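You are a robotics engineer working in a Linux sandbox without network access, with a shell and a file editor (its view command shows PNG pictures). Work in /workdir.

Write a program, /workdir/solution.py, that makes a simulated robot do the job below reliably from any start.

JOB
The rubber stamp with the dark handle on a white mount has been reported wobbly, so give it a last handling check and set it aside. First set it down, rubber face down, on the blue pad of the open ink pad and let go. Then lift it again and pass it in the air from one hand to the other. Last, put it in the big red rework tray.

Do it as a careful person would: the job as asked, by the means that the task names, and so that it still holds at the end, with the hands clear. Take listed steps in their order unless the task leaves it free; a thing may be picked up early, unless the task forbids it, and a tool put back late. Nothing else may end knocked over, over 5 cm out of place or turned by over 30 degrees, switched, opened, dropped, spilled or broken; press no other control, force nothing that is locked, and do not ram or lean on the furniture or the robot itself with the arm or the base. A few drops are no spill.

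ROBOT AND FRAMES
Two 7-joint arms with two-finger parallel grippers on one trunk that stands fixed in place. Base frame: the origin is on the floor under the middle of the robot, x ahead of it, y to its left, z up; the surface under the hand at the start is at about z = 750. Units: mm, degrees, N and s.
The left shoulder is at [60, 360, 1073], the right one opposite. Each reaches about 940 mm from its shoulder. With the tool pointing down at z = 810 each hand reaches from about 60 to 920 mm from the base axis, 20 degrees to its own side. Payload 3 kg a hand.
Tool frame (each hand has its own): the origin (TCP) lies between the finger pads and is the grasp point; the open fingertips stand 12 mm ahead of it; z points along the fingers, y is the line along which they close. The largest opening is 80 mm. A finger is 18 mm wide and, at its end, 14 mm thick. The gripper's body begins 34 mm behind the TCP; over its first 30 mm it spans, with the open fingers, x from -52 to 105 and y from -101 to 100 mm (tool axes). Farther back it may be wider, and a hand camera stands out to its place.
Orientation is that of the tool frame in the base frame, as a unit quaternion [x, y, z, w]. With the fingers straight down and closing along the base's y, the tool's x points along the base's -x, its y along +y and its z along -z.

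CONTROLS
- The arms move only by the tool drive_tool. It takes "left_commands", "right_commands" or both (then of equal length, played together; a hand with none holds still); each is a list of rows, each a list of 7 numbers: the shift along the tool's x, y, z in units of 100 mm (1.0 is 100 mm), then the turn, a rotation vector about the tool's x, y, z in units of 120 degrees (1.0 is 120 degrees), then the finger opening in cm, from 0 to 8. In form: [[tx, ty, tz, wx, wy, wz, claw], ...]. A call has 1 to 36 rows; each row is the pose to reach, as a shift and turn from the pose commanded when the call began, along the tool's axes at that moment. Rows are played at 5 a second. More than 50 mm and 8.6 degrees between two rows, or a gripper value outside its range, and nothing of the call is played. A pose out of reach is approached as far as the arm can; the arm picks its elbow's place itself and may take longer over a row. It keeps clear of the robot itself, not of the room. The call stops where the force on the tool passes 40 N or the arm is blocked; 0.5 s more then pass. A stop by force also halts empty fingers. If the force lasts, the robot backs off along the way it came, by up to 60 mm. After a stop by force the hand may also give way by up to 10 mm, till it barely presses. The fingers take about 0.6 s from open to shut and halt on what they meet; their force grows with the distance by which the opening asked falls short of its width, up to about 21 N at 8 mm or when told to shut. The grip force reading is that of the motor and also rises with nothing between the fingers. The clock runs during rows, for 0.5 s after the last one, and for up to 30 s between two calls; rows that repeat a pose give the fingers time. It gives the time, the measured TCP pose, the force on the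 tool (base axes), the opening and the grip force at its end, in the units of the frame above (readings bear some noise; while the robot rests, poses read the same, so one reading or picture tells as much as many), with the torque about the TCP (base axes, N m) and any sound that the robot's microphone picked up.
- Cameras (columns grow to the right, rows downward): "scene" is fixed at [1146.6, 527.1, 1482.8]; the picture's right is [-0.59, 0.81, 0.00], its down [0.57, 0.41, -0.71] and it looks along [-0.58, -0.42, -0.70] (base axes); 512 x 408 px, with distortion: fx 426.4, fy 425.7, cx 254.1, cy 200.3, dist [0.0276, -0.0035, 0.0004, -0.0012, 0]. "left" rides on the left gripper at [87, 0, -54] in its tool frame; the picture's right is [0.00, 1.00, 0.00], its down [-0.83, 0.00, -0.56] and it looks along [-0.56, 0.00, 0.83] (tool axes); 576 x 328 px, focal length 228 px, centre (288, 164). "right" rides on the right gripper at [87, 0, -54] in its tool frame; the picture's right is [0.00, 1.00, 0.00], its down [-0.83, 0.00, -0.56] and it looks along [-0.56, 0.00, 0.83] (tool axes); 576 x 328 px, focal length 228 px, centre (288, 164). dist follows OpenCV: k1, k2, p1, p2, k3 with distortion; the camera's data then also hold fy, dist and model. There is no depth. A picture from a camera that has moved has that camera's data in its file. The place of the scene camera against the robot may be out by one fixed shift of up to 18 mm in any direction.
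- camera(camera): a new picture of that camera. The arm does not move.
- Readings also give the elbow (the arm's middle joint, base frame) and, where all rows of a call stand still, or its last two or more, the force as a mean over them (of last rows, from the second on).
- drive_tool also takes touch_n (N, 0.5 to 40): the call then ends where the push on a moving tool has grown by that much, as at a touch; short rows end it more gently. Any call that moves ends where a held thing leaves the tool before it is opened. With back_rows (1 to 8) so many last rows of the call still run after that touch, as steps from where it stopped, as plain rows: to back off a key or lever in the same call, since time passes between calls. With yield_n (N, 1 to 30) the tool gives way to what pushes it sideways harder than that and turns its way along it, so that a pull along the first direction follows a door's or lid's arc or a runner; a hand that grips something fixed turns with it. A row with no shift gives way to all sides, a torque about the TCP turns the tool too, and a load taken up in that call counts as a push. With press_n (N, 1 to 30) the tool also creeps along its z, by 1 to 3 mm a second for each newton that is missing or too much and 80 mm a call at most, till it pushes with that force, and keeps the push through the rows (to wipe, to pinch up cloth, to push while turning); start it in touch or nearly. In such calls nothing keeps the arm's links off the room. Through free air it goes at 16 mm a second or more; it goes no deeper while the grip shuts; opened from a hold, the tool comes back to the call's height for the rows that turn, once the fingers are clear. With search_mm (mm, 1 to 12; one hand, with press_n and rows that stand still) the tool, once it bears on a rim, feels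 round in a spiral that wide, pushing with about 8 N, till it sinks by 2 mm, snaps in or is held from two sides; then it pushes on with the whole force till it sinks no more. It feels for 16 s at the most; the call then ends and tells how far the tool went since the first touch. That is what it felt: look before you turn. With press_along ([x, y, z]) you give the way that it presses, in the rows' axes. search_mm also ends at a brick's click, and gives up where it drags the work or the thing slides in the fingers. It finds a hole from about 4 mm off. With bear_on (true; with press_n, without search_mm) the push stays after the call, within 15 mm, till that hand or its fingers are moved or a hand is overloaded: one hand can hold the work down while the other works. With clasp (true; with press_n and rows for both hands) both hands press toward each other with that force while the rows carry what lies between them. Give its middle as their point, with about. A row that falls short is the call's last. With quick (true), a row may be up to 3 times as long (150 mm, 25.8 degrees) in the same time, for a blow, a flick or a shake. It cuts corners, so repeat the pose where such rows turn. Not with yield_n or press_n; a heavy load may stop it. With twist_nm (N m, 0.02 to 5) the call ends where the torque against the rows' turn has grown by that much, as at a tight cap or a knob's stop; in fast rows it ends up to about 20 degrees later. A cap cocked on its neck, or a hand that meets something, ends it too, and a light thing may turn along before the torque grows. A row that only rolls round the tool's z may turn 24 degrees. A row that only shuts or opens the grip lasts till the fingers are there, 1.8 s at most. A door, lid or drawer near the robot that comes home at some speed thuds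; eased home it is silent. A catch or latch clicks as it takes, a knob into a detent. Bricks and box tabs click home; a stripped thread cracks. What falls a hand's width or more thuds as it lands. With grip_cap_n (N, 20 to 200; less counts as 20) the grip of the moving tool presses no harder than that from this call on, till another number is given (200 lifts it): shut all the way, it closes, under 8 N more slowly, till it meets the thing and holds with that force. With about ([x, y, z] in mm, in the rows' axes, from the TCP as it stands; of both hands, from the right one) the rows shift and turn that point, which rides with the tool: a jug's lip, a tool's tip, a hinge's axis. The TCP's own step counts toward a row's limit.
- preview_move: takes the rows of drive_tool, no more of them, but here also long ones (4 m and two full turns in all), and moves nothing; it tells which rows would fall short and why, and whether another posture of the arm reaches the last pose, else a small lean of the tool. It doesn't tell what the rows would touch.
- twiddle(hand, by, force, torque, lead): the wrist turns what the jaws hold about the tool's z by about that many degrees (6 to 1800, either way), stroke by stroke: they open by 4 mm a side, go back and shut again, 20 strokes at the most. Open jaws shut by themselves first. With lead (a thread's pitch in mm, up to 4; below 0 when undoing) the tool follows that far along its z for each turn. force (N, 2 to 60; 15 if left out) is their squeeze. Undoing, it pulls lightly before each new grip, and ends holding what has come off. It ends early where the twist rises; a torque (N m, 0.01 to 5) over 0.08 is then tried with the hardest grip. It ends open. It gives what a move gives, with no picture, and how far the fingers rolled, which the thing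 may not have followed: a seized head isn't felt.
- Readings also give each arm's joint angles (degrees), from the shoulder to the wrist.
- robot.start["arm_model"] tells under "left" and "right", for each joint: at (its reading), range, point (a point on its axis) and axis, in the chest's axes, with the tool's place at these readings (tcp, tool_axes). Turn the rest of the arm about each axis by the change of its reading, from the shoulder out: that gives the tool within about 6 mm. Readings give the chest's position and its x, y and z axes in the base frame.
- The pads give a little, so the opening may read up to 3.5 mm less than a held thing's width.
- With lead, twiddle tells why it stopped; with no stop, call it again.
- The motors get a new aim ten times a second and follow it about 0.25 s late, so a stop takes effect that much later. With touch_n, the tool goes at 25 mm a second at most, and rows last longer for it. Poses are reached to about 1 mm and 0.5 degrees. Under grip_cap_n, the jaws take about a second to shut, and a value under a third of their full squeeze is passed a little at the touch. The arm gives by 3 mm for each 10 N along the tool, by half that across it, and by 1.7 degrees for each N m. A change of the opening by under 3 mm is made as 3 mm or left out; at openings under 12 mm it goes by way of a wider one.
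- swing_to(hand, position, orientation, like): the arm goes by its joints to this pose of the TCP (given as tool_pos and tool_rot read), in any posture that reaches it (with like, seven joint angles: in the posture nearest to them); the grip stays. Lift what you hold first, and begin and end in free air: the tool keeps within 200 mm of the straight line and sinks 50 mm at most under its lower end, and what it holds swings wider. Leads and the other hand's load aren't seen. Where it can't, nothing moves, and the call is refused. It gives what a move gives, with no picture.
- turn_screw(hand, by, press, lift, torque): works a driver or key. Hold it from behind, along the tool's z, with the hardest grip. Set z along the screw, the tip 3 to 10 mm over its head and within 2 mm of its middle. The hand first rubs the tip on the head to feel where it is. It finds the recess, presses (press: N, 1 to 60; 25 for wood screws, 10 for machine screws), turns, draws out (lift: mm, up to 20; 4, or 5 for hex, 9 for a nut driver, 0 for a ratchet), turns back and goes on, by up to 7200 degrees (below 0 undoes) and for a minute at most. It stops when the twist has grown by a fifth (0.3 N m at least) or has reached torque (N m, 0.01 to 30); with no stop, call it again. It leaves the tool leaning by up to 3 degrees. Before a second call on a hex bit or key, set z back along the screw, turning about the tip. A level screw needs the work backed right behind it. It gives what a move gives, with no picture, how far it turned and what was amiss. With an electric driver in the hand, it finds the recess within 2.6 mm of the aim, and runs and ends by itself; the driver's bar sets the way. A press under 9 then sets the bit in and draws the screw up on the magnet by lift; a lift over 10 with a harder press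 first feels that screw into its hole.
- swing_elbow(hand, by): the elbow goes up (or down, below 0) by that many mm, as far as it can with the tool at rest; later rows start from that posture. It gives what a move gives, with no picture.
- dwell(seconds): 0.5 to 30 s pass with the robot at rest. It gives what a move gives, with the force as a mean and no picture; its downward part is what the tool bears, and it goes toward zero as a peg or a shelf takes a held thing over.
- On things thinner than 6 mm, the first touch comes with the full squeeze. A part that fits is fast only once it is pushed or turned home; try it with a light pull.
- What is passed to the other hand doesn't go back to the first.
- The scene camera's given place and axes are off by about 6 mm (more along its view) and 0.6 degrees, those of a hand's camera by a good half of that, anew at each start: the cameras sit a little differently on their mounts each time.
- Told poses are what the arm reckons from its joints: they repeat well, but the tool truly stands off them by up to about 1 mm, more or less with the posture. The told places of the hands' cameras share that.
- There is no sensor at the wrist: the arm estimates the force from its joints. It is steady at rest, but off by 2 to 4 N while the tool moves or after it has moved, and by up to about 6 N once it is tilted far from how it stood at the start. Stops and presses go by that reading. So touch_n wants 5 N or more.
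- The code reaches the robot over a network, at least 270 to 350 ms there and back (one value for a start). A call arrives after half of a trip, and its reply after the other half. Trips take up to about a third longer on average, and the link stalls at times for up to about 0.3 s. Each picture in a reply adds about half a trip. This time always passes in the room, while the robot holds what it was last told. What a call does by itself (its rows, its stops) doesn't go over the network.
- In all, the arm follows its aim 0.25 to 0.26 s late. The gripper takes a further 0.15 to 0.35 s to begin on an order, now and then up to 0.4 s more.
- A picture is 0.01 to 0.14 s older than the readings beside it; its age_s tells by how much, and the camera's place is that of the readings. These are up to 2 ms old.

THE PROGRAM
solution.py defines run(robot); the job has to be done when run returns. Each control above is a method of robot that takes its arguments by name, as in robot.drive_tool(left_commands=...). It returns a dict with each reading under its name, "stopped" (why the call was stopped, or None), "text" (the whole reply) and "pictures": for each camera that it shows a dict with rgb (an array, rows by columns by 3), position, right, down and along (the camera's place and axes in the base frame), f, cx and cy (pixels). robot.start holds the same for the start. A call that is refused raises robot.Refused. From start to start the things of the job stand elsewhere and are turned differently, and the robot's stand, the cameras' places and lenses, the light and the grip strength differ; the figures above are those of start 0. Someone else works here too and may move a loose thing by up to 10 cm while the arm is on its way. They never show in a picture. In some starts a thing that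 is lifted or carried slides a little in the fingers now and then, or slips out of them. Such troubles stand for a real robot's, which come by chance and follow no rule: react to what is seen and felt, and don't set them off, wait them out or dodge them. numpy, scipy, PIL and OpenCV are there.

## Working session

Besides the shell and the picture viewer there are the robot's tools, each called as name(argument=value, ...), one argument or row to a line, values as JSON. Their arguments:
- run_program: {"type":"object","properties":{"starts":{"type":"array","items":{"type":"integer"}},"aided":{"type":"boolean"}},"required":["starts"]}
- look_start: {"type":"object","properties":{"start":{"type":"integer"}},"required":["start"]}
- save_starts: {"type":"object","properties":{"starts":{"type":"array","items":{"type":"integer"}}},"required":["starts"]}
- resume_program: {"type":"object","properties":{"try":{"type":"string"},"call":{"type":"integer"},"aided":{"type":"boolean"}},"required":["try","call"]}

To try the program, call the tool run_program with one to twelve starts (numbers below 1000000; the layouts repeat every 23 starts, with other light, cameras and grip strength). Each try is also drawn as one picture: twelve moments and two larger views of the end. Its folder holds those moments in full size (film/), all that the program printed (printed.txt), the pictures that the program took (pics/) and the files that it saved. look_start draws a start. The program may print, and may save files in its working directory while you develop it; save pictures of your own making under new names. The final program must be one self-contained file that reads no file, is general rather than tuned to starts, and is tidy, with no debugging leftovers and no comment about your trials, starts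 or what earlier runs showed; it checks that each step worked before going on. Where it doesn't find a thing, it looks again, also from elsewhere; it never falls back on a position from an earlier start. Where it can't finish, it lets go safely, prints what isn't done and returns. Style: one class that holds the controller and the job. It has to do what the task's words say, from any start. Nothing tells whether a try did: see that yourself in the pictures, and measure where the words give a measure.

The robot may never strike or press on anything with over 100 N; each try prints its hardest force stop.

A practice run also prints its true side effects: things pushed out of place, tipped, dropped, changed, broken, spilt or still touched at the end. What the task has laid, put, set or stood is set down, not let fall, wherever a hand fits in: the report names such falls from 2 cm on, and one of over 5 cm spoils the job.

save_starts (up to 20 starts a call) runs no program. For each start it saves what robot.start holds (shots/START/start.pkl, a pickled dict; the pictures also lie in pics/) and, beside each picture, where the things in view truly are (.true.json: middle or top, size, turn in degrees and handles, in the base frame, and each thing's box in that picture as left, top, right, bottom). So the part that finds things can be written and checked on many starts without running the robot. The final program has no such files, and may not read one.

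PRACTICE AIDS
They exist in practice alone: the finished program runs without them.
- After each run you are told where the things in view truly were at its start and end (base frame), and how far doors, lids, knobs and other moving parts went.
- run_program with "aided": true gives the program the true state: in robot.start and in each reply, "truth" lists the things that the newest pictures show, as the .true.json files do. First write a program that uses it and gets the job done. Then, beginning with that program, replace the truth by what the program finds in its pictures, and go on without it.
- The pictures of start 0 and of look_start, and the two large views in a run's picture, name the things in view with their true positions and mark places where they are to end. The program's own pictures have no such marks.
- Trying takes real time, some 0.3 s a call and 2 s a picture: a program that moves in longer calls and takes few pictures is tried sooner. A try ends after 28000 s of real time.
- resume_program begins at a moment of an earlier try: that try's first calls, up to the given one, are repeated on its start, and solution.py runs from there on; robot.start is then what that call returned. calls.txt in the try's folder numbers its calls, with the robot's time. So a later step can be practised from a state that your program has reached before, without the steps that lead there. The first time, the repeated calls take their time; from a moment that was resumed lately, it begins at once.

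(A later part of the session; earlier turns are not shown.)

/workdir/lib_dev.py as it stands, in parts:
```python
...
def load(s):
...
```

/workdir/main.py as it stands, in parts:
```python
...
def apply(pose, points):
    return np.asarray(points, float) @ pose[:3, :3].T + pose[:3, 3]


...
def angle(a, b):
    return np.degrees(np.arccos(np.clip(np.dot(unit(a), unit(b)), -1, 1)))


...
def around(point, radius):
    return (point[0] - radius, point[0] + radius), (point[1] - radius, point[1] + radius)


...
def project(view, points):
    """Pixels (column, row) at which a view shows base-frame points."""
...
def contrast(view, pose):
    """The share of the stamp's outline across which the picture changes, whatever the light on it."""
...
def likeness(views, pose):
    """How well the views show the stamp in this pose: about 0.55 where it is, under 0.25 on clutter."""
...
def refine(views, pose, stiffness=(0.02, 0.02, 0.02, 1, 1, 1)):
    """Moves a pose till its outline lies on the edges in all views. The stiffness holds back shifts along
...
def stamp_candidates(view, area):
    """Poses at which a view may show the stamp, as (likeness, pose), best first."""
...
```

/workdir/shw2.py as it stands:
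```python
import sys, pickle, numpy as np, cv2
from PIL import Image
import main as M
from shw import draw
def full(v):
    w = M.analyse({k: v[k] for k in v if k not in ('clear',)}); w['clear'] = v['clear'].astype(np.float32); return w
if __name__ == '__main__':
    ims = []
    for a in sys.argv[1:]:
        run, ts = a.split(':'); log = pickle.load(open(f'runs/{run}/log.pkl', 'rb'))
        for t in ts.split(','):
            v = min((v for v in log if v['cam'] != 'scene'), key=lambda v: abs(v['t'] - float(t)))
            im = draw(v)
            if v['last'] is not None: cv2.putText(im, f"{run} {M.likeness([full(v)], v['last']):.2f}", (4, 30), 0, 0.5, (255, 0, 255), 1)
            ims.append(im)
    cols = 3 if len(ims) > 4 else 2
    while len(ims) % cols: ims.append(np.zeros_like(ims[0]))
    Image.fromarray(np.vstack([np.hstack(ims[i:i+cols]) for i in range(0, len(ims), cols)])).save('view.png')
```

```bash
cd /workdir && sed -n 800,1120p main.py; cat hook.py; cat drops.py
```

```text
            costs += np.minimum(6 * self.obstruction(np.array([apply(option[0], room) for option in options])), 20)
        for index, (tool, part, askew) in enumerate(options):
            held = np.linalg.inv(tool) @ stamp
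            cost = 2 * strain(hand, tool) + askew / 5
            for failed in self.failed_grips:
                cost += 8 * (distance(tool, failed) < 8 and abs(tool[:3, 1] @ failed[:3, 1]) > 0.98)
                cost += 8 * (distance(tool, failed) < 8 and angle(tool[:3, 0], failed[:3, 0]) < 5)
            if part == "top":
                cost += angle(held[:3, 2], -UP) / 6 + min(skew(held), 30) / 30 + 6 * (not self.ready(held))
            elif hand == "right" and standing_lean(held) is not None:
                cost += abs(lean_to_stand(held) - standing_lean(held)) / 20
            else:
                cost += angle(tool[:3, 2], -UP) / 10 + {"ends": 4, "knob": 6, "neck": 6, "faces": 8}[part]
            costs[index] += cost
        return options[costs.argmin()][:2] if costs.min() < 100 else None

    def ready(self, held):
        """Whether a grip suits the next step: from above for the pad, and also square for the handover."""
        return self.passed or (angle(held[:3, 2], -UP) < 22 and (not self.inked or skew(held) < 20))

    def expect(self, stamp, shown):
        """Breaks off an approach where the stamp does not show, unless a new search has found it at the
        very place where it did not show before."""
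        if not shown and (self.doubted is None or distance(self.doubted, stamp) > 5):
            self.doubted = stamp
            raise RuntimeError("the stamp is no longer where it was")

    def pick(self, hand, sighting):
        """Picks the stamp up where it was sighted. Gives the pose that it had there."""
        stamp, views = sighting
        choice = self.choose_grip(hand, stamp)
        if choice is None:
            raise RuntimeError(f"the {hand} hand cannot get at the stamp")
        goal, part = choice
        grip = np.linalg.inv(stamp) @ goal
        self.claw[hand] = GRIPS[part][1]
        hover = backed(goal, 55)
        if angle(self.tool(hand)[:3, 0], hover[:3, 0]) > 8 or distance(self.tool(hand), hover) > 25:
            self.travel(hand, hover)
        view = self.look(hand)
        checked = refine(views + [view], stamp)
        self.expect(stamp, contrast(view, checked) > 0.42 and distance(checked, stamp) < 6)
        goal = checked @ grip
        self.failed_grips.append(goal)
        self.arrive(hand, backed(goal, 55))
        self.feel_to(hand, goal, 5, 7, 3.5)
        if distance(self.tool(hand), goal) > 3.5:
            raise RuntimeError("something is in the fingers' way")
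        self.expect(stamp, contrast(self.look(hand), checked) > 0.4)
        self.close_on(hand, part)
        self.doubted, self.failed_grips = None, []
        self.holder, self.held = hand, np.linalg.inv(self.tool(hand)) @ checked
        self.move(hand, frame(45 * UP) @ self.tool(hand), 15)
        self.review_grip()
        return checked

    def close_on(self, hand, part):
        """Shuts the fingers, and opens them again unless they hold something as wide as this part."""
        opening = self.claw[hand]
        self.set_claw(hand, 0.0)
        if abs(self.opening(hand) - GRIPS[part][0]) > 4.5:
            self.set_claw(hand, opening)
            raise RuntimeError(f"the {hand} fingers did not close on the stamp")

    def set_down(self, goal, surface):
        """Lowers the stamp at goal till it bears on the surface, lets go and draws back."""
        hand = self.holder
        level = surface + self.depth(hand, goal)
        self.arrive(hand, at_height(goal, max(self.tool(hand)[2, 3], level + 20)))
        if self.tool(hand)[2, 3] > level + 35:
            self.move(hand, at_height(goal, level + 30), 20)
        self.move(hand, at_height(goal, level + 5), 5, touch_n=6)
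        if not self.feel_to(hand, at_height(goal, level - 8), 1.2, 5, 11):
            # A stamp that swings up in the fingers gives no push: the fingertips themselves go down.
            lowest = surface - (hand_points(self.opening(hand)) @ goal[2, :3]).min() + 2
            if lowest < level - 10:
                self.feel_to(hand, at_height(goal, lowest), 2, 5, level - lowest)
        if self.tool(hand)[2, 3] > level + 6:
            self.review_grip()
            if self.tool(hand)[2, 3] > surface + self.depth(hand, goal) + 6:
                raise RuntimeError("something is in the stamp's way")
        self.holder = None
        self.set_claw(hand, min(80.0, self.opening(hand) + 24))
        self.move(hand, frame(25 * UP) @ backed(self.tool(hand), 30), 15)

    def stand(self, goal, surface):
        """Sets the stamp down upright with the right hand. Gives the sighting of it standing there."""
        self.set_down(goal, surface)
        self.readings = self.robot.dwell(seconds=1.0)
        view = self.look("right")
        score, stamp = best_fit([view], [self.last_seen], stiffness=(0.02, 0.02, 0.2, 4, 4, 1))
        stamp, views = (stamp, [view]) if score > 0.35 else self.find_stamp("right")
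        if angle(stamp[:3, 2], UP) > 7:
            raise RuntimeError("the stamp is not standing")
        return stamp, views

    def set_aside(self):
        """Puts the stamp on a free part of the bench: upright where the grip allows it, or else turned so
        that the right hand's next grip will."""
        hand, lean = self.holder, standing_lean(self.held)
        stands = lean is not None
        lean = lean if stands else resting_lean(self.held)
        points = np.r_[hand_points(self.opening(hand) + 24), circle(55, 8) - 130 * UP, circle(70, 8) - 207 * UP]
        plot = np.r_[circle(15, 6), circle(35, 12), circle(55, 16), circle(80, 16) + 20 * UP] + UP
        level = TABLE + self.depth(hand, frame(rotation=pointing_down(0, lean))) + 1
        goals, rows, costs = [], [], []
        for spot, twist in product(block(range(360, 700, 20), range(-420, 40, 20), (level,)), (1, -1)):
            goal = frame(spot, pointing_down(bearing(hand, spot) + twist * (90 if lean > 35 else 45), lean))
            stamp = goal @ self.held
            retake = easy_twist("right", spot) if stands else np.degrees(np.arctan2(-stamp[1, 2], -stamp[0, 2]))
            effort = max(strain(hand, goal), strain("right", frame(spot, pointing_down(retake))))
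            goals.append(goal)
            rows.append(np.r_[apply(goal, points), plot + [*apply(stamp, NECK_MIDDLE)[:2], TABLE]])
            costs.append(distance(goal, self.tool(hand)) / 100 + abs(spot[0] - 540) / 150 + 100 * max(0, effort - 0.7))
        goal = goals[np.argmin(self.obstruction(np.array(rows)) + costs)]
        self.travel(hand, frame(45 * UP) @ goal)
        self.review_grip()
        self.set_down(goal, TABLE)
        self.travel(hand, viewpoint(hand, goal[:3, 3], 200))
        self.park("left")

    def hold_by_knob(self, sighting=None):
        """Ends with the right hand holding the stamp from above. The left one helps where the right one
        cannot get at it."""
        for _ in range(6):
            origin = None
            if self.holder is None:
                sighting = sighting or self.find_stamp("right")
                hand = "right" if self.choose_grip("right", sighting[0]) else "left"
                self.park(OTHER[hand])
                origin = self.pick(hand, sighting)
            if self.holder != "right" or not self.ready(self.held):
                self.set_aside()
                sighting = None
            elif origin is not None and not held_firmly(self.held):
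                sighting = self.stand(origin @ np.linalg.inv(self.held), origin[2, 3])
            else:
                return
        raise RuntimeError("the stamp does not get upright")

    def bring_over(self, name, plan, clearance):
        """Carries the stamp over the pad or the tray, following it if it has been moved. Gives the tool
        pose that plan wants there."""
        hand = self.holder
        for _ in range(4):
            if self.places[name] is None:
                self.find_place(name, hand)
            goal = plan()
            self.travel(hand, at_height(goal, TABLE + clearance + self.depth(hand, goal)))
            view = self.review_grip()
            if not self.see_place(name, view, self.last_seen):
                self.find_place(name, hand)
            elif np.linalg.norm((plan() - goal)[:2, 3]) < 20:
                return plan()
        raise RuntimeError(f"the {name} does not stay in place")

    # ---- the steps

    def pose_on_pad(self):
        """The tool pose that stands the stamp lengthwise in the middle of the blue pad."""
        tools = [self.places["ink pad"] @ frame(rotation=turn("z", yaw)) @ np.linalg.inv(self.held) for yaw in (0, 180)]
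        nearness = [angle(tool[:3, 0], self.tool("right")[:3, 0]) / 600 for tool in tools]
        return tools[np.argmin([strain("right", tool) + near for tool, near in zip(tools, nearness)])]

    def ink(self):
        """Stands the stamp on the pad and lets go. Gives the sighting of it there."""
        self.hold_by_knob()
        goal = self.bring_over("ink pad", self.pose_on_pad, 47)
        if not self.ready(self.held):
            raise RuntimeError("the stamp has slid in the fingers")
        stamp, views = self.stand(goal, PAD_TOP)
        if not self.see_place("ink pad", views[0], stamp):
            raise RuntimeError("the pad is not seen under the stamp")
        if outside_box(self.places["ink pad"], "ink pad", apply(stamp, PARTS["rubber"])).max() > -2:
            raise RuntimeError("the rubber face is not wholly on the pad")
        self.inked = True
        return stamp, views

    def hand_over(self, sighting):
        """The right hand shows the mount to the left one, which comes at a right angle and takes its ends."""
        self.hold_by_knob(sighting)
        taking = turn("x", -45) @ pointing_down(-90)

        def taking_pose():
            if not self.ready(self.held):
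                raise RuntimeError("the stamp has slid in the fingers")
            length = self.last_seen[:3, 0]
            rotation = jaws(length * np.sign(length @ taking[:, 1]), taking[:, 2])
            return backed(frame(apply(self.last_seen, MOUNT_MIDDLE), rotation), 3)

        self.travel("right", frame(HANDOVER, turn("x", 45) @ pointing_down(90)))
        self.review_grip()
        self.claw["left"] = 80.0
        self.travel("left", backed(taking_pose(), 150))
        self.move("left", backed(taking_pose(), 55), 30)
        self.review_grip(self.look("left"))
        goal = taking_pose()
        self.arrive("left", backed(goal, 55))
        self.feel_to("left", goal, 5, 7, 3.5)
        self.review_grip()
        if distance(self.tool("left"), taking_pose()) > 18:
            raise RuntimeError("the mount is not between the left fingers")
        self.arrive("left", taking_pose())
        self.close_on("left", "ends")
        self.holder, self.held = "left", np.linalg.inv(self.tool("left")) @ self.last_seen
        self.set_claw("right", 70.0)
        self.passed = True
        self.move("right", backed(self.tool("right"), 110), 25)

    def pose_in_tray(self):
        """A tool pose near the tray's middle, in easy reach and with the hand clear of the walls."""
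        tray, lean = self.places["tray"], resting_lean(self.held)
        points = np.r_[hand_points(80), apply(self.held, CORNERS)]
        best, lowest = None, np.inf
        for quarter in (0, 90, 180, 270):
            rotation = pointing_down(heading(tray) + quarter, lean)
            for spot in apply(tray, block(range(-120, 121, 15), range(-90, 91, 15), (-50,))):
                tool = frame(spot, rotation)
                cost = (max(0.0, outside_box(tray, "tray", apply(tool, points)).max() + 45) / 10
                        + 6 * max(0.0, strain("left", tool) - 0.4) + distance(tool, tray) / 150)
                if cost < lowest:
                    best, lowest = tool, cost
        return best

    def in_tray(self, stamp):
        return outside_box(self.places["tray"], "tray", apply(stamp, CORNERS)).max() < 0

    def put_away(self):
        """Sets the stamp down in the tray with the left hand, and sees that it rests there."""
        self.park("right")
        if self.holder is None:
            sighting = self.find_stamp("left")
            if self.in_tray(sighting[0]) and not self.choose_grip("left", sighting[0]):
                print("The stamp has fallen into the tray where no hand fits in; it stays there.")
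                self.stowed = True
                return
            self.pick("left", sighting)
        self.set_down(self.bring_over("tray", self.pose_in_tray, 150), TRAY_FLOOR)
        self.claw["left"] = 80.0
        self.move("left", at_height(self.tool("left"), TABLE + 170))
        view = self.look("left")
        guesses = [pose for _, pose in stamp_candidates(view, around(self.last_seen[:3, 3], 100))[:3]]
        score, stamp = best_fit([view], [self.last_seen] + guesses)
        if score < 0.35:
            stamp, _ = self.find_stamp("left")
        self.see_place("tray", view, stamp)
        if not self.in_tray(stamp):
            raise RuntimeError("the stamp is not in the tray")
        self.stowed = True

    def draw_back(self):
        """After a mishap, takes the hands out of close quarters."""
        for hand in sorted(SIDE, key=lambda name: name == self.holder):
            tool = self.tool(hand)
            if hand == self.holder:
                self.move(hand, at_height(tool, max(tool[2, 3], TABLE + 50 + self.depth(hand, tool))), 15)
            elif tool[2, 3] < TABLE + 250:
                self.move(hand, backed(tool, 70), 20)
        self.readings = self.robot.dwell(seconds=1.0)
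        idle = OTHER[self.holder or ("left" if self.passed else "right")]
        self.park(idle)
        if self.holder:
            self.review_grip()

    def work(self):
        """Does the steps that are still to do."""
        if self.places["tray"] is None:
            self.park("right")
            self.find_place("tray", "left")
            self.park("left")
        sighting = None if self.inked else self.ink()
        if not self.passed:
            self.hand_over(sighting)
        self.put_away()

    def let_go(self):
        """Leaves the stamp on the bench or in the tray, and the hands clear."""
        self.draw_back()
        if self.holder:
            self.set_aside()
        for hand in SIDE:
            self.park(hand)

    def attempt(self, *steps):
        """Runs steps in turn, and tells whether they all went well."""
        try:
            for step in steps:
                step()
        except Exception as mishap:
            print(f"Mishap: {mishap}.")
            self.patience -= 8 if isinstance(mishap, LookupError) else 1
            return False
        return True

    def run(self):
        done = self.attempt(self.work)
        while not done and self.patience > 0:
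            done = self.attempt(self.draw_back, self.work)
        if done:
            print("Done: the stamp was inked, passed from hand to hand and laid in the rework tray.")
            return
        any(self.attempt(self.let_go) for _ in range(3))
        steps = {"setting the stamp on the pad": self.inked, "passing it to the other hand": self.passed,
                 "putting it in the tray": self.stowed}
        print("Not done: " + ", ".join(step for step in steps if not steps[step]) + ".")


def run(robot):
    StampJob(robot).run()


# ======== practice hook
import pickle, functools, io, sys
_log = []
_out = open("trace.txt", "w")
def _p(*a): print(" ".join(str(x) for x in a).replace("np.float64", ""), file=_out); _out.flush()
np.set_printoptions(suppress=True, precision=1, linewidth=200)
def _wrap(name):
    f = getattr(StampJob, name)
    @functools.wraps(f)
    def g(self, *a, **k):
        _p(f"{self.readings['time_s']:6.1f} > {name}", *[x for x in a if isinstance(x, (str, float, int))])
        return f(self, *a, **k)
    setattr(StampJob, name, g)
for _n in "find_place examine find_stamp pick set_down set_aside bring_over ink hand_over put_away draw_back let_go".split(): _wrap(_n)
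_drive = StampJob.drive
def drive(self, hand, poses, **o):
    try: return _drive(self, hand, poses, **o)
    finally:
        r = self.readings
        _p(f"{r['time_s']:6.1f}     {hand[0]} n={len(poses)} at", np.array(r[hand+'_tool_pos']), 'err', round(distance(self.tool(hand), poses[-1]), 1), 'w', r[hand+'_grip_width'], 'F', r[hand+'_wrist_force'], 'q', np.round(r[hand+'_joint angles']).astype(int), o or '', (r['stopped'] or '')[:60])
StampJob.drive = drive
_review = StampJob.review_grip
def review(self, *m):
    v = _review(self, *m); h = self.held
    _p("         held: knob", apply(h, KNOB_MIDDLE), 'axis', np.degrees(np.arcsin(h[:2, 2])), 'x', h[:3, 0].round(2).tolist(), 'like', round(likeness([v, *m], self.tool(self.holder) @ h), 2), _err(self))
    return v
StampJob.review_grip = review
def _err(self):
    t = _truth.get('stamp')
    if not t or self.last_seen is None: return ''
    return 'TRUE-err', (apply(self.last_seen, (0, 0, 37)) - t['centre']).round(1).tolist(), round(angle(self.last_seen[:3, 2], UP) - t['tilt'], 1), 'tilt', t['tilt']
_see = StampJob.see_place
def see(self, name, view, stamp=None):
    v = without(view, [apply(stamp, c) for c in PARTS.values()]) if stamp is not None else view
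    o, s, p = fit_box(v, name, self.places[name])
    _p("         see", name, round(o, 2), round(s, 2), None if p is None else (p[:2, 3].round().tolist(), round(heading(p))))
    return _see(self, name, view, stamp)
StampJob.see_place = see
_choose = StampJob.choose_grip
def choose(self, hand, stamp):
    c = _choose(self, hand, stamp)
    _p("         stamp", stamp[:3, 3], 'tilt', round(angle(stamp[:3, 2], UP)), _err(self), 'grip', c and (hand, c[1], 'lean', round(angle(c[0][:3, 2], -UP)), 'tostand', round(lean_to_stand(np.linalg.inv(c[0]) @ stamp)), round(strain(hand, c[0]), 2), round(self.obstruction(apply(c[0], hand_points(GRIPS[c[1]][1]))[None])[0], 1)))
    return c
StampJob.choose_grip = choose
_look = StampJob.look
def look(self, cam):
    v = _look(self, cam)
    _log.append({k: v[k] for k in v if k in ('rgb', 'position', 'right', 'down', 'along', 'f', 'cx', 'cy', 'fy', 'dist')} | dict(clear=v['clear'] > .5, t=self.readings['time_s'], cam=cam, last=self.last_seen, places=dict(self.places), truth=_truth.get('stamp')))
    return v
StampJob.look = look
import traceback
def attempt(self, *steps):
    try:
        for step in steps: step()
    except Exception as e:
        _p(f"{self.readings['time_s']:6.1f} !! {e!r}"[:300])
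        self.patience -= 8 if isinstance(e, LookupError) else 1
        if type(e) not in (RuntimeError, LookupError): _p(traceback.format_exc()); print("BUG", repr(e)[:200])
        return False
    return True
StampJob.attempt = attempt
_truth = {}
def run(robot):
    cam = robot.camera
    def camera(**k):
        o = cam(**k)
        t = [t for t in o.get('truth', []) if t['name'] == 'rubber stamp']
        _truth['stamp'] = t[0] if t else None
        return o
    robot.camera = camera
    job = StampJob(robot)
    try:
        if 'scenario' in globals(): scenario(job)
        job.run()
    finally: pickle.dump(_log, open('log.pkl', 'wb'))


# ======== practice scenario: the harness opens the fingers during some carries
def scenario(job):
    robot = job.robot
    rng = np.random.default_rng(int(abs(robot.start["pictures"]["scene"]["rgb"].astype(int).sum())) % 100000 + SEED)
    left = dict(PLAN)
    inner = StampJob.drive
    def drive(self, hand, poses, **o):
        phase = "left" if self.passed else "inked" if self.inked else "fresh"
        if self.holder == hand and not o and len(poses) >= 6 and left.get(phase, 0) > 0:
            left[phase] -= 1
            k = int(rng.integers(0, len(poses) - 2))
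            real = robot.drive_tool
            def fake(**a):
                rows = a[hand + "_commands"][:k + 4]
                for r in rows[k:]: r[6] = 8.0
                return real(**{hand + "_commands": rows})
            robot.drive_tool = fake
            _p("  >>> harness drop", phase, k, len(poses))
            try: inner(self, hand, poses)
            finally: robot.drive_tool = real
            self.holder = None
            raise RuntimeError("harness drop")
        return inner(self, hand, poses, **o)
    StampJob.drive = drive
```

```bash
cd /workdir && ls runs | tail -15; cat t2.py; cat t6.py; cat shw.py; grep -n "" runs/013_start43/trace.txt | sed -n 30,130p | cut -c1-200
```

```text
012_start30
012_start31
012_start32
012_start33
012_start43
013_start24
013_start28
013_start29
013_start32
013_start33
013_start34
013_start35
013_start36
013_start37
013_start43
import pickle, numpy as np, glob, sys, re, os
os.environ['OMP_NUM_THREADS'] = '1'
import cv2; cv2.setNumThreads(1)
import main as M
from shw2 import full
from multiprocessing import Pool
def job(a):
    run, M.SHADE = a
    log = [v for v in pickle.load(open(run + '/log.pkl', 'rb')) if v['cam'] != 'scene']
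    lines = [(float(l.split()[0]), l.split()[2]) for l in open(run + '/trace.txt') if re.match(r'\s*[\d.]+ > ', l)]
    out = []; seen = []
    for (t, name), (t1, _) in zip(lines, lines[1:]):
        if name != 'examine': continue
        vs = [v for v in log if t < v['t'] <= t1 + 0.06 and v['position'][2] < 1060][:3]
        if len(vs) < 2: continue
        key = np.r_[vs[0]['position'], vs[1]['position']]
        if any(np.abs(key - k).max() < 25 for k in seen): continue
        seen.append(key)
        tr = [v['truth'] for v in vs if v['truth']]
        if tr and tr[0]['tilt'] < 5 and len(vs) == 2: continue
        ws = [full(v) for v in vs]
        point = vs[0]['position'] + M.unit((vs[0]['along'] * [1, 1, 0])) * 87
        guesses = [p for w in ws for _, p in M.stamp_candidates(w, M.around(point, 160))[:6]]
        s, p = M.best_fit(ws, guesses)
        if p is None: continue
        if 0.15 < s < 0.5: s, p = M.polish(ws, s, p, (M.MOUNT_MIDDLE, M.KNOB_MIDDLE))
        d = np.linalg.norm(M.apply(p, (0, 0, 37)) - tr[0]['centre']) if tr else 999
        kind = 'true' if d < 6 and abs(M.angle(p[:3, 2], M.UP) - tr[0]['tilt']) < 8 else 'wrongpose' if d < 50 else 'clutter'
        out.append((kind, run[5:], t, len(ws), round(float(s), 2), round(float(min(M.likeness([w], p) for w in ws)), 2), round(float(min(M.contrast(w, p) for w in ws)), 2), round(float(M.apply(p, M.CORNERS)[:, 2].min() - 750)), p[:2, 3].round().tolist()))
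    return out
if __name__ == '__main__':
    runs = sorted(sum([glob.glob('runs/' + a) for a in sys.argv[2:]], []))
    for shade in eval(sys.argv[1]):
        res = sum(Pool(os.cpu_count()).map(job, [(r, shade) for r in runs], 1), [])
        print('SHADE', shade)
        for kind in ('true', 'wrongpose', 'clutter'):
            a = np.array([r[4:8] for r in res if r[0] == kind])
            print(kind, len(a), *[np.percentile(a[:, k], [0, 2, 10, 50, 90, 98, 100]).round(2) for k in range(4) if len(a)], sep='\n    ')
        for r in sorted(res, key=lambda r: (r[0], -r[4])):
            if r[0] == 'true' and r[4] < 0.36 or r[0] == 'wrongpose' or r[0] == 'clutter' and r[4] > 0.2: print(*r)
import pickle, numpy as np, glob, sys, re, os
import cv2; cv2.setNumThreads(1)
import main as M
from shw2 import full
from multiprocessing import Pool
def job(run):
    log = [v for v in pickle.load(open(run + '/log.pkl', 'rb')) if v['cam'] != 'scene']
    times = [float(l.split()[0]) for l in open(run + '/trace.txt') if '> find_stamp' in l]
    out = []; seen = []
    for t in times:
        v = next((v for v in log if v['t'] > t + 0.2), None)
        if not v or not v['truth'] or v['truth']['centre'][2] < 700 or any(np.abs(np.subtract(v['truth']['centre'], k)).max() < 10 for k in seen): continue
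        seen.append(v['truth']['centre'])
        f = M.stamp_candidates(full(v), M.BENCH)
        near = [np.linalg.norm(M.apply(p, (0, 0, 37)) - v['truth']['centre']) < 50 for _, p in f]
        out.append((run[5:], t, v['truth']['tilt'], round(float(max([s for (s, _), n in zip(f, near) if n], default=0)), 2), round(float(max([s for (s, _), n in zip(f, near) if not n], default=0)), 2)))
    return out
res = sum(Pool(2).map(job, sorted(glob.glob('runs/012*')), 1), [])
print(len(res), 'true', np.percentile([r[3] for r in res], [0, 2, 10, 50]), 'clutter', np.percentile([r[4] for r in res], [50, 90, 100]))
print([r for r in res if r[3] < 0.35])
import sys, pickle, numpy as np, cv2
from PIL import Image
import main as M
def draw(v, scale=1):
    im = np.ascontiguousarray(v['rgb']).copy()
    if v.get('last') is not None:
        try:
            _, px, _, _ = M.outline(v, v['last'], 3.0)
            for p in px: cv2.circle(im, (int(round(p[0])), int(round(p[1]))), 0, (255, 255, 0), -1)
        except Exception as e: pass
    cv2.putText(im, f"{v['cam']} {v['t']:.0f}", (4, 14), 0, 0.5, (255, 0, 255), 1)
    out = np.zeros((328, 576, 3), np.uint8); h, w = im.shape[:2]
    if h != 328: im = cv2.resize(im, (int(w*328/h), 328))
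    out[:, :im.shape[1]] = im
    return out
if __name__ == '__main__':
    log = pickle.load(open(f'runs/{sys.argv[1]}/log.pkl', 'rb'))
    t0, t1 = float(sys.argv[2]), float(sys.argv[3])
    ims = [draw(v) for v in log if t0 <= v['t'] <= t1][:12]
    cols = 3 if len(ims) > 4 else 2
    while len(ims) % cols: ims.append(np.zeros_like(ims[0]))
    Image.fromarray(np.vstack([np.hstack(ims[i:i+cols]) for i in range(0, len(ims), cols)])).save('view.png')
30:  43.8     r n=4 at [424.5 -26.  876.5] err 0.8 w 49.0 F [1.0, -0.6, -1.8] q [ 31  10  12 139  -4  31 -13]  
31:         see ink pad 0.98 0.56 ([424.0, -26.0], -166)
32:  45.6 > hand_over
33:         stamp [424.  -25.7 763.5] tilt 0 ('TRUE-err', [0.1, 0.6, -0.7], (0.2), 'tilt', 0) grip ('right', 'top', 'lean', 0, 'tostand', 0, (0.01), (1.2))
34:  45.6 > pick right
35:         stamp [424.  -25.7 763.5] tilt 0 ('TRUE-err', [0.1, 0.6, -0.7], (0.2), 'tilt', 0) grip ('right', 'top', 'lean', 0, 'tostand', 0, (0.01), (1.2))
36:  48.3     r n=5 at [424.2 -24.5 875.9] err 1.2 w 59.9 F [0.1, -1.4, -0.3] q [ 27  11  15 138  -6  32 -42]  
37:  52.1     r n=11 at [424.7 -25.9 822.5] err 0.8 w 59.9 F [0.4, -0.7, 0.5] q [ 28  19  13 138 -10  24 -39] {'touch_n': 7} 
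38:  54.7     r n=2 at [424.7 -26.  822.6] err 0.1 w 25.0 F [0.0, -0.7, 0.6] q [ 28  19  13 138 -10  24 -39]  
39:  56.2     r n=3 at [424.7 -25.7 867.8] err 0.4 w 24.8 F [-0.6, -1.0, -2.2] q [ 27  12  15 138  -7  30 -42]  
40:         held: knob [-0.5  0.6 -0.5] axis [ 0.  -0.3] x [0.26, 0.97, -0.0] like 0.58 ('TRUE-err', [-0.9, 0.7, -0.2], (-0.7), 'tilt', 1)
41:  >>> harness drop inked 2 7
42:  59.2     r n=7 at [540.2 -55.6 869.4] err 20.3 w 79.6 F [0.7, -0.9, -0.1] q [ -15   26   44  130   53   22 -115]  
43:  59.2 !! RuntimeError('harness drop')
44:  59.2 > draw_back
45:  60.9     r n=4 at [540.3 -98.8 923.5] err 0.9 w 0.0 F [0.4, 0.0, -2.0] q [ -21   14   45  134   54   32 -114]  
46:  62.8 > hand_over
47:  62.8 > find_stamp right
48:  66.8     r n=15 at [ 539.6  -18.5 1070.8] err 0.8 w 79.9 F [1.9, -2.0, -1.0] q [ 12  26  29  84 -10  98   7]  
49:         see ink pad 0.97 1.0 ([424.0, -26.0], -166)
50:  66.8 > examine right
51:  71.4     r n=8 at [539.5 -38.7 899.8] err 0.5 w 79.9 F [0.0, -1.1, 0.6] q [ 12  20  23 121 -12  41  38]  
52:  75.2     r n=10 at [539.5 -38.2 900.1] err 0.2 w 79.9 F [-0.5, -1.7, -0.6] q [  0  22  35 121 -19  42 -27]  
53:  78.9     r n=9 at [540.1 -38.1 939.8] err 0.6 w 79.9 F [1.3, -1.5, -0.7] q [ 10  30  28  97 -12  80   8]  
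54:  78.9 > examine right
55:  84.1     r n=10 at [ 722.1 -165.7  900.9] err 0.9 w 79.9 F [-0.5, -0.9, -1.2] q [  5  36  14  93 -10  52  36]  
56:  88.0     r n=10 at [ 721.8 -165.7  899. ] err 1.1 w 79.9 F [0.9, -1.4, 0.3] q [ -6  39  27  93 -21  53 -28]  
57:  91.5     r n=6 at [ 642.1 -189.6  940.7] err 0.9 w 79.9 F [0.0, -1.0, -0.8] q [ -6  20  24 113 -11  49   8]  
58:  94.8     r n=4 at [ 519.9 -209.8 1069.5] err 0.5 w 79.9 F [1.3, -1.2, -1.9] q [ -7   4  26 111  -2  89   1]  
59:         see ink pad 0.93 1.0 ([422.0, -26.0], -166)
60:  94.8 > examine right
61: 100.7     r n=14 at [ 616.2 -636.6  898.7] err 3.2 w 79.9 F [0.2, -0.2, 0.3] q [-30  25   4 111  -2  44  32]  
62: 104.6     r n=10 at [ 619.1 -636.2  899.5] err 0.5 w 79.9 F [0.6, 0.0, -0.7] q [-40  26  14 110  -9  45 -34]  
63: 108.7     r n=9 at [ 603.5 -627.5  940.6] err 1.1 w 79.9 F [1.2, -2.6, -1.0] q [-33  31   8  92  -4  79   2]  
64: 108.7 > examine right
65: 115.7     r n=15 at [581.6  11.8 900.6] err 1.0 w 79.9 F [1.2, -1.3, -0.2] q [ 11  31  27 106 -18  48  42]  
66: 119.5     r n=10 at [580.9  10.7 900.3] err 0.9 w 79.9 F [0.0, -0.6, -0.5] q [ -1  34  40 106 -28  50 -23]  
67: 123.4     r n=9 at [553.2  -7.7 939.1] err 1.0 w 79.9 F [1.8, -1.7, -0.9] q [  8  34  33  94 -17  78  11]  
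68: 126.8     r n=4 at [ 449.9    0.4 1070.6] err 0.7 w 79.9 F [1.8, -1.8, -0.6] q [  7  16  40 100  -8  92   6]  
69:         see ink pad 0.94 1.0 ([423.0, -27.0], -166)
70: 131.3     r n=8 at [ 656.3 -254.7 1071.4] err 1.6 w 79.9 F [-0.2, -1.6, -0.4] q [-10  26  26  82  -9  95   6]  
71:         see ink pad 0.97 0.78 ([423.0, -25.0], -165)
72: 131.3 > examine right
73: 136.3     r n=11 at [ 689.6 -593.5  901.1] err 1.4 w 79.9 F [-0.5, 0.3, -0.7] q [-28  33   8  98  -6  50  33]  
74: 140.4     r n=10 at [ 689.5 -592.9  899.3] err 0.7 w 79.9 F [-0.2, -0.4, -0.2] q [-37  34  19  98 -14  50 -31]  
75: 144.3     r n=8 at [ 628.1 -569.9  940.7] err 0.8 w 79.9 F [0.9, -1.5, -1.0] q [-33  28  15  98  -7  71   4]  
76: 149.9     r n=8 at [ 380.4 -420.9 1069.1] err 1.3 w 79.9 F [1.3, -1.7, -1.7] q [-31 -25  19 141   6  87  -7]  
77:         see ink pad 0.84 1.0 ([423.0, -25.0], -166)
78: 155.4     r n=11 at [ 508.1   47.9 1068.9] err 1.5 w 79.9 F [0.0, -0.5, 1.4] q [  2  22  47  96 -15  79  10]  
79:         see ink pad 0.98 0.81 ([424.0, -25.0], -166)
80: 155.4 !! LookupError('the stamp is not found')
81: 155.4 > draw_back
82: 159.4 > hand_over
83: 159.4 > find_stamp right
84: 161.6     r n=6 at [ 518.8 -209.8 1069.5] err 1.3 w 79.9 F [0.8, -1.2, -1.3] q [-17   4  36 112  -2  88   2]  
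85:         see ink pad 0.92 1.0 ([422.0, -25.0], -166)
86: 161.6 > examine right
87: 167.4     r n=14 at [ 624.4 -640.9  901.6] err 3.2 w 79.9 F [1.1, -0.2, -0.2] q [-38  27  13 109  -8  46  35]  
88: 171.3     r n=10 at [ 621.2 -640.   899.1] err 1.1 w 79.9 F [1.5, -1.9, -0.4] q [-50  28  25 110 -16  46 -30]  
89: 175.6     r n=9 at [ 602.6 -630.2  939.8] err 0.6 w 79.9 F [1.1, -1.2, -1.2] q [-41  32  18  92  -9  79   6]  
90: 175.6 > examine right
91: 181.8     r n=15 at [580.5  11.4 899.5] err 0.5 w 79.9 F [1.3, -1.5, -1.0] q [  4  33  35 106 -24  49  46]  
92: 185.6     r n=10 at [580.7  11.7 901.1] err 1.1 w 79.9 F [0.1, -1.7, -0.9] q [ -6  38  47 106 -35  52 -19]  
93: 189.5     r n=9 at [553.5  -7.7 940. ] err 0.3 w 79.9 F [1.0, -2.1, -0.3] q [  2  37  41  93 -22  80  14]  
94: 189.5 > examine right
95: 193.4     r n=7 at [536.3  11.2 899.6] err 1.0 w 79.9 F [0.0, -1.6, 1.1] q [  3  28  37 114 -23  45  45]  
96: 197.4     r n=10 at [535.9  13.2 901.1] err 1.7 w 79.9 F [0.6, -1.0, -1.4] q [ -9  33  50 114 -34  49 -18]  
97: 201.8     r n=9 at [537.6  11.3 938.8] err 1.8 w 79.9 F [1.9, -1.1, -2.4] q [  6  40  40  88 -21  86  14]  
98: 206.6     r n=4 at [ 449.1   -0.6 1070.6] err 1.2 w 79.9 F [1.5, -0.8, -1.6] q [ -2  18  50 100 -11  93   9]  
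99:         see ink pad 0.93 1.0 ([422.0, -27.0], -166)
100: 206.6 > examine right
101: 211.8     r n=11 at [ 721.8 -167.3  900.2] err 1.1 w 79.9 F [-0.5, -0.3, 0.1] q [ -7  39  28  93 -22  54  42]  
102: 215.6     r n=10 at [ 722.6 -166.2  899.9] err 0.4 w 79.9 F [1.5, -0.4, -1.2] q [-16  43  40  92 -32  56 -22]  
103: 218.8     r n=6 at [ 640.8 -189.5  939.8] err 0.9 w 79.9 F [2.0, -0.4, -1.0] q [-20  24  38 113 -19  50  13]  
104: 222.1     r n=4 at [ 657.1 -254.  1069.8] err 0.5 w 79.9 F [1.0, -0.9, -1.0] q [-18  29  37  82 -14  96  10]  
105:         see ink pad 0.96 0.78 ([423.0, -26.0], -166)
106: 222.1 > examine right
107: 227.1     r n=11 at [ 690.3 -589.1  902. ] err 2.7 w 79.9 F [1.3, -1.1, 0.3] q [-36  34  19  98 -14  50  38]  
108: 231.0     r n=10 at [ 688.1 -590.   899.1] err 1.1 w 79.9 F [0.8, -1.3, -0.2] q [-47  37  31  98 -23  52 -27]  
109: 235.5     r n=8 at [ 629.4 -567.6  940. ] err 0.3 w 79.9 F [0.6, -2.4, -1.1] q [-42  30  26  98 -12  72   9]  
110: 242.2     r n=8 at [ 380.1 -421.1 1070. ] err 1.1 w 79.9 F [0.9, -1.3, -0.5] q [-43 -27  29 140   9  88 -11]  
111:         see ink pad 0.86 1.0 ([422.0, -24.0], -166)
112: 247.5     r n=11 at [ 506.7   48.4 1070.3] err 2.4 w 79.9 F [-0.2, -2.6, -1.9] q [ -7  26  59  96 -21  80  14]  
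113:         see ink pad 0.97 0.81 ([423.0, -25.0], -166)
114: 247.5 !! LookupError('the stamp is not found')
115: 247.5 > draw_back
116: 251.7 > hand_over
117: 251.7 > find_stamp right
118: 253.8     r n=6 at [ 520.8 -210.4 1070.6] err 1.1 w 79.9 F [0.6, -1.4, -0.7] q [-33   7  53 111  -4  89   4]  
119:         see ink pad 0.91 1.0 ([423.0, -26.0], -166)
120: 253.8 > examine right
121: 260.4     r n=14 at [ 623.6 -640.2  904. ] err 4.1 w 79.9 F [-0.7, -1.6, -1.6] q [-51  28  27 109 -18  46  41]  
122: 265.1     r n=10 at [ 622.1 -640.3  900.2] err 0.5 w 79.9 F [1.3, -1.4, 0.3] q [-62  32  38 109 -26  48 -23]  
123: 269.1     r n=9 at [ 602.4 -630.8  939.3] err 0.8 w 79.9 F [-0.1, -1.7, -1.3] q [-53  35  32  92 -16  80  10]  
124: 269.1 > examine right
125: 276.1     r n=15 at [546.1  33.3 901.2] err 2.9 w 79.9 F [1.5, 0.0, 0.3] q [ -2  35  45 109 -32  50  50]  
126: 280.8     r n=10 at [548.1  34.9 900.1] err 0.8 w 79.9 F [0.9, -1.9, 0.0] q [-10  42  56 107 -42  55 -14]  
127: 285.8     r n=9 at [531.2  19.8 939.7] err 0.9 w 79.9 F [1.7, -2.4, -1.1] q [  0  41  49  92 -27  83  17]  
128: 285.8 > examine right
129: 291.7     r n=10 at [ 722.5 -162.5  899.4] err 2.1 w 79.9 F [0.1, 0.0, -0.3] q [-12  42  36  91 -28  56  46]  
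130: 295.4     r n=10 at [ 721.8 -164.6  899.8] err 0.4 w 79.9 F [0.2, -0.2, -1.5] q [-20  46  46  91 -38  59 -19]  
```

```bash
cd /workdir && cat shw2.py; cat > t7.py <<'E'
import pickle, numpy as np, cv2, main as M
from shw2 import full
from PIL import Image
log = pickle.load(open('runs/013_start43/log.pkl','rb'))
vs = [v for v in log if 66 < v['t'] < 80 and v['cam'] != 'scene']
print([(v['t'], v['truth']) for v in vs][:2])
final = [v['last'] for v in log if v['last'] is not None and v['t'] > 300][0]
print(final.round(2))
ws = [full(v) for v in vs]
for w in ws:
    p = M.refine([w], final)
    print(w['t'], 'like at true', round(M.likeness([w], final),2), round(M.likeness([w], p),2), round(M.contrast(w, p),2))
    f = M.stamp_candidates(w, M.around((540,-4), 140))
    print([(round(s,2), M.apply(p,(0,0,37)).round().tolist(), round(M.angle(p[:3,2], M.UP))) for s,p in f[:5]])
p = M.refine(ws[1:], final); print(M.likeness(ws[1:], p), p.round(2))
ims=[]
for w in ws:
    c = M.project(w, np.array([540,-4,781.])).astype(int)
    x0,y0 = max(0,c[0]-70), max(0,c[1]-70)
    a = w['rgb'][y0:y0+140, x0:x0+140]; b = (w['looks'][y0:y0+140, x0:x0+140]*255).astype(np.uint8)
    pad = lambda i: np.pad(i, ((0,140-i.shape[0]),(0,140-i.shape[1]),(0,0)))
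    ims.append(np.vstack([pad(a),pad(b)]))
Image.fromarray(cv2.resize(np.hstack(ims), None, fx=2.5, fy=2.5)).save('view.png')
E
python3 t7.py
```

```text
import sys, pickle, numpy as np, cv2
from PIL import Image
import main as M
from shw import draw
def full(v):
    w = M.analyse({k: v[k] for k in v if k not in ('clear',)}); w['clear'] = v['clear'].astype(np.float32); return w
if __name__ == '__main__':
    ims = []
    for a in sys.argv[1:]:
        run, ts = a.split(':'); log = pickle.load(open(f'runs/{run}/log.pkl', 'rb'))
        for t in ts.split(','):
            v = min((v for v in log if v['cam'] != 'scene'), key=lambda v: abs(v['t'] - float(t)))
            im = draw(v)
            if v['last'] is not None: cv2.putText(im, f"{run} {M.likeness([full(v)], v['last']):.2f}", (4, 30), 0, 0.5, (255, 0, 255), 1)
            ims.append(im)
    cols = 3 if len(ims) > 4 else 2
    while len(ims) % cols: ims.append(np.zeros_like(ims[0]))
    Image.fromarray(np.vstack([np.hstack(ims[i:i+cols]) for i in range(0, len(ims), cols)])).save('view.png')
[(66.8, {'name': 'rubber stamp', 'centre': [540.0, -4.0, 781.0], 'size': [58.0, 27.0, 74.0], 'yaw': -162.0, 'tilt': 87, 'foot_top_z': [750.0, 811.0]}), (71.4, {'name': 'rubber stamp', 'centre': [540.0, -4.0, 781.0], 'size': [58.0, 27.0, 74.0], 'yaw': -162.0, 'tilt': 87, 'foot_top_z': [750.0, 811.0]})]
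[[ 4.0000e-02 -3.1000e-01  9.5000e-01  5.0383e+02]
 [ 1.0000e-02  9.5000e-01  3.1000e-01 -1.4200e+01]
 [-1.0000e+00 -0.0000e+00  4.0000e-02  7.7579e+02]
 [ 0.0000e+00  0.0000e+00  0.0000e+00  1.0000e+00]]
66.8 like at true 0.34 0.39 0.86
[(np.float64(0.21), [535.0, -7.0, 793.0], 5), (np.float64(0.2), [562.0, -4.0, 776.0], 110), (np.float64(0.19), [532.0, -3.0, 793.0], 3), (np.float64(0.19), [525.0, 14.0, 792.0], 8), (np.float64(0.17), [546.0, -6.0, 777.0], 111)]
71.4 like at true 0.28 0.35 0.91
[(np.float64(0.14), [559.0, 15.0, 763.0], 73), (np.float64(0.13), [544.0, -4.0, 794.0], 2), (np.float64(0.12), [576.0, -4.0, 777.0], 115), (np.float64(0.11), [541.0, 23.0, 766.0], 89), (np.float64(0.11), [471.0, -78.0, 772.0], 115)]
75.2 like at true 0.33 0.34 0.9
[(np.float64(0.33), [541.0, 4.0, 773.0], 85), (np.float64(0.26), [540.0, 3.0, 774.0], 75), (np.float64(0.18), [543.0, -6.0, 769.0], 92), (np.float64(0.17), [535.0, 1.0, 779.0], 55), (np.float64(0.14), [537.0, -1.0, 782.0], 55)]
78.9 like at true 0.29 0.3 0.85
[(np.float64(0.19), [565.0, -5.0, 774.0], 117), (np.float64(0.16), [549.0, 1.0, 769.0], 91), (np.float64(0.15), [524.0, 6.0, 792.0], 6), (np.float64(0.12), [543.0, 20.0, 776.0], 126), (np.float64(0.12), [543.0, 20.0, 775.0], 122)]
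0.35152805114482144 [[ 4.0000e-02 -3.1000e-01  9.5000e-01  5.0439e+02]
 [ 2.0000e-02  9.5000e-01  3.1000e-01 -1.4250e+01]
 [-1.0000e+00  1.0000e-02  5.0000e-02  7.7745e+02]
 [ 0.0000e+00  0.0000e+00  0.0000e+00  1.0000e+00]]
```

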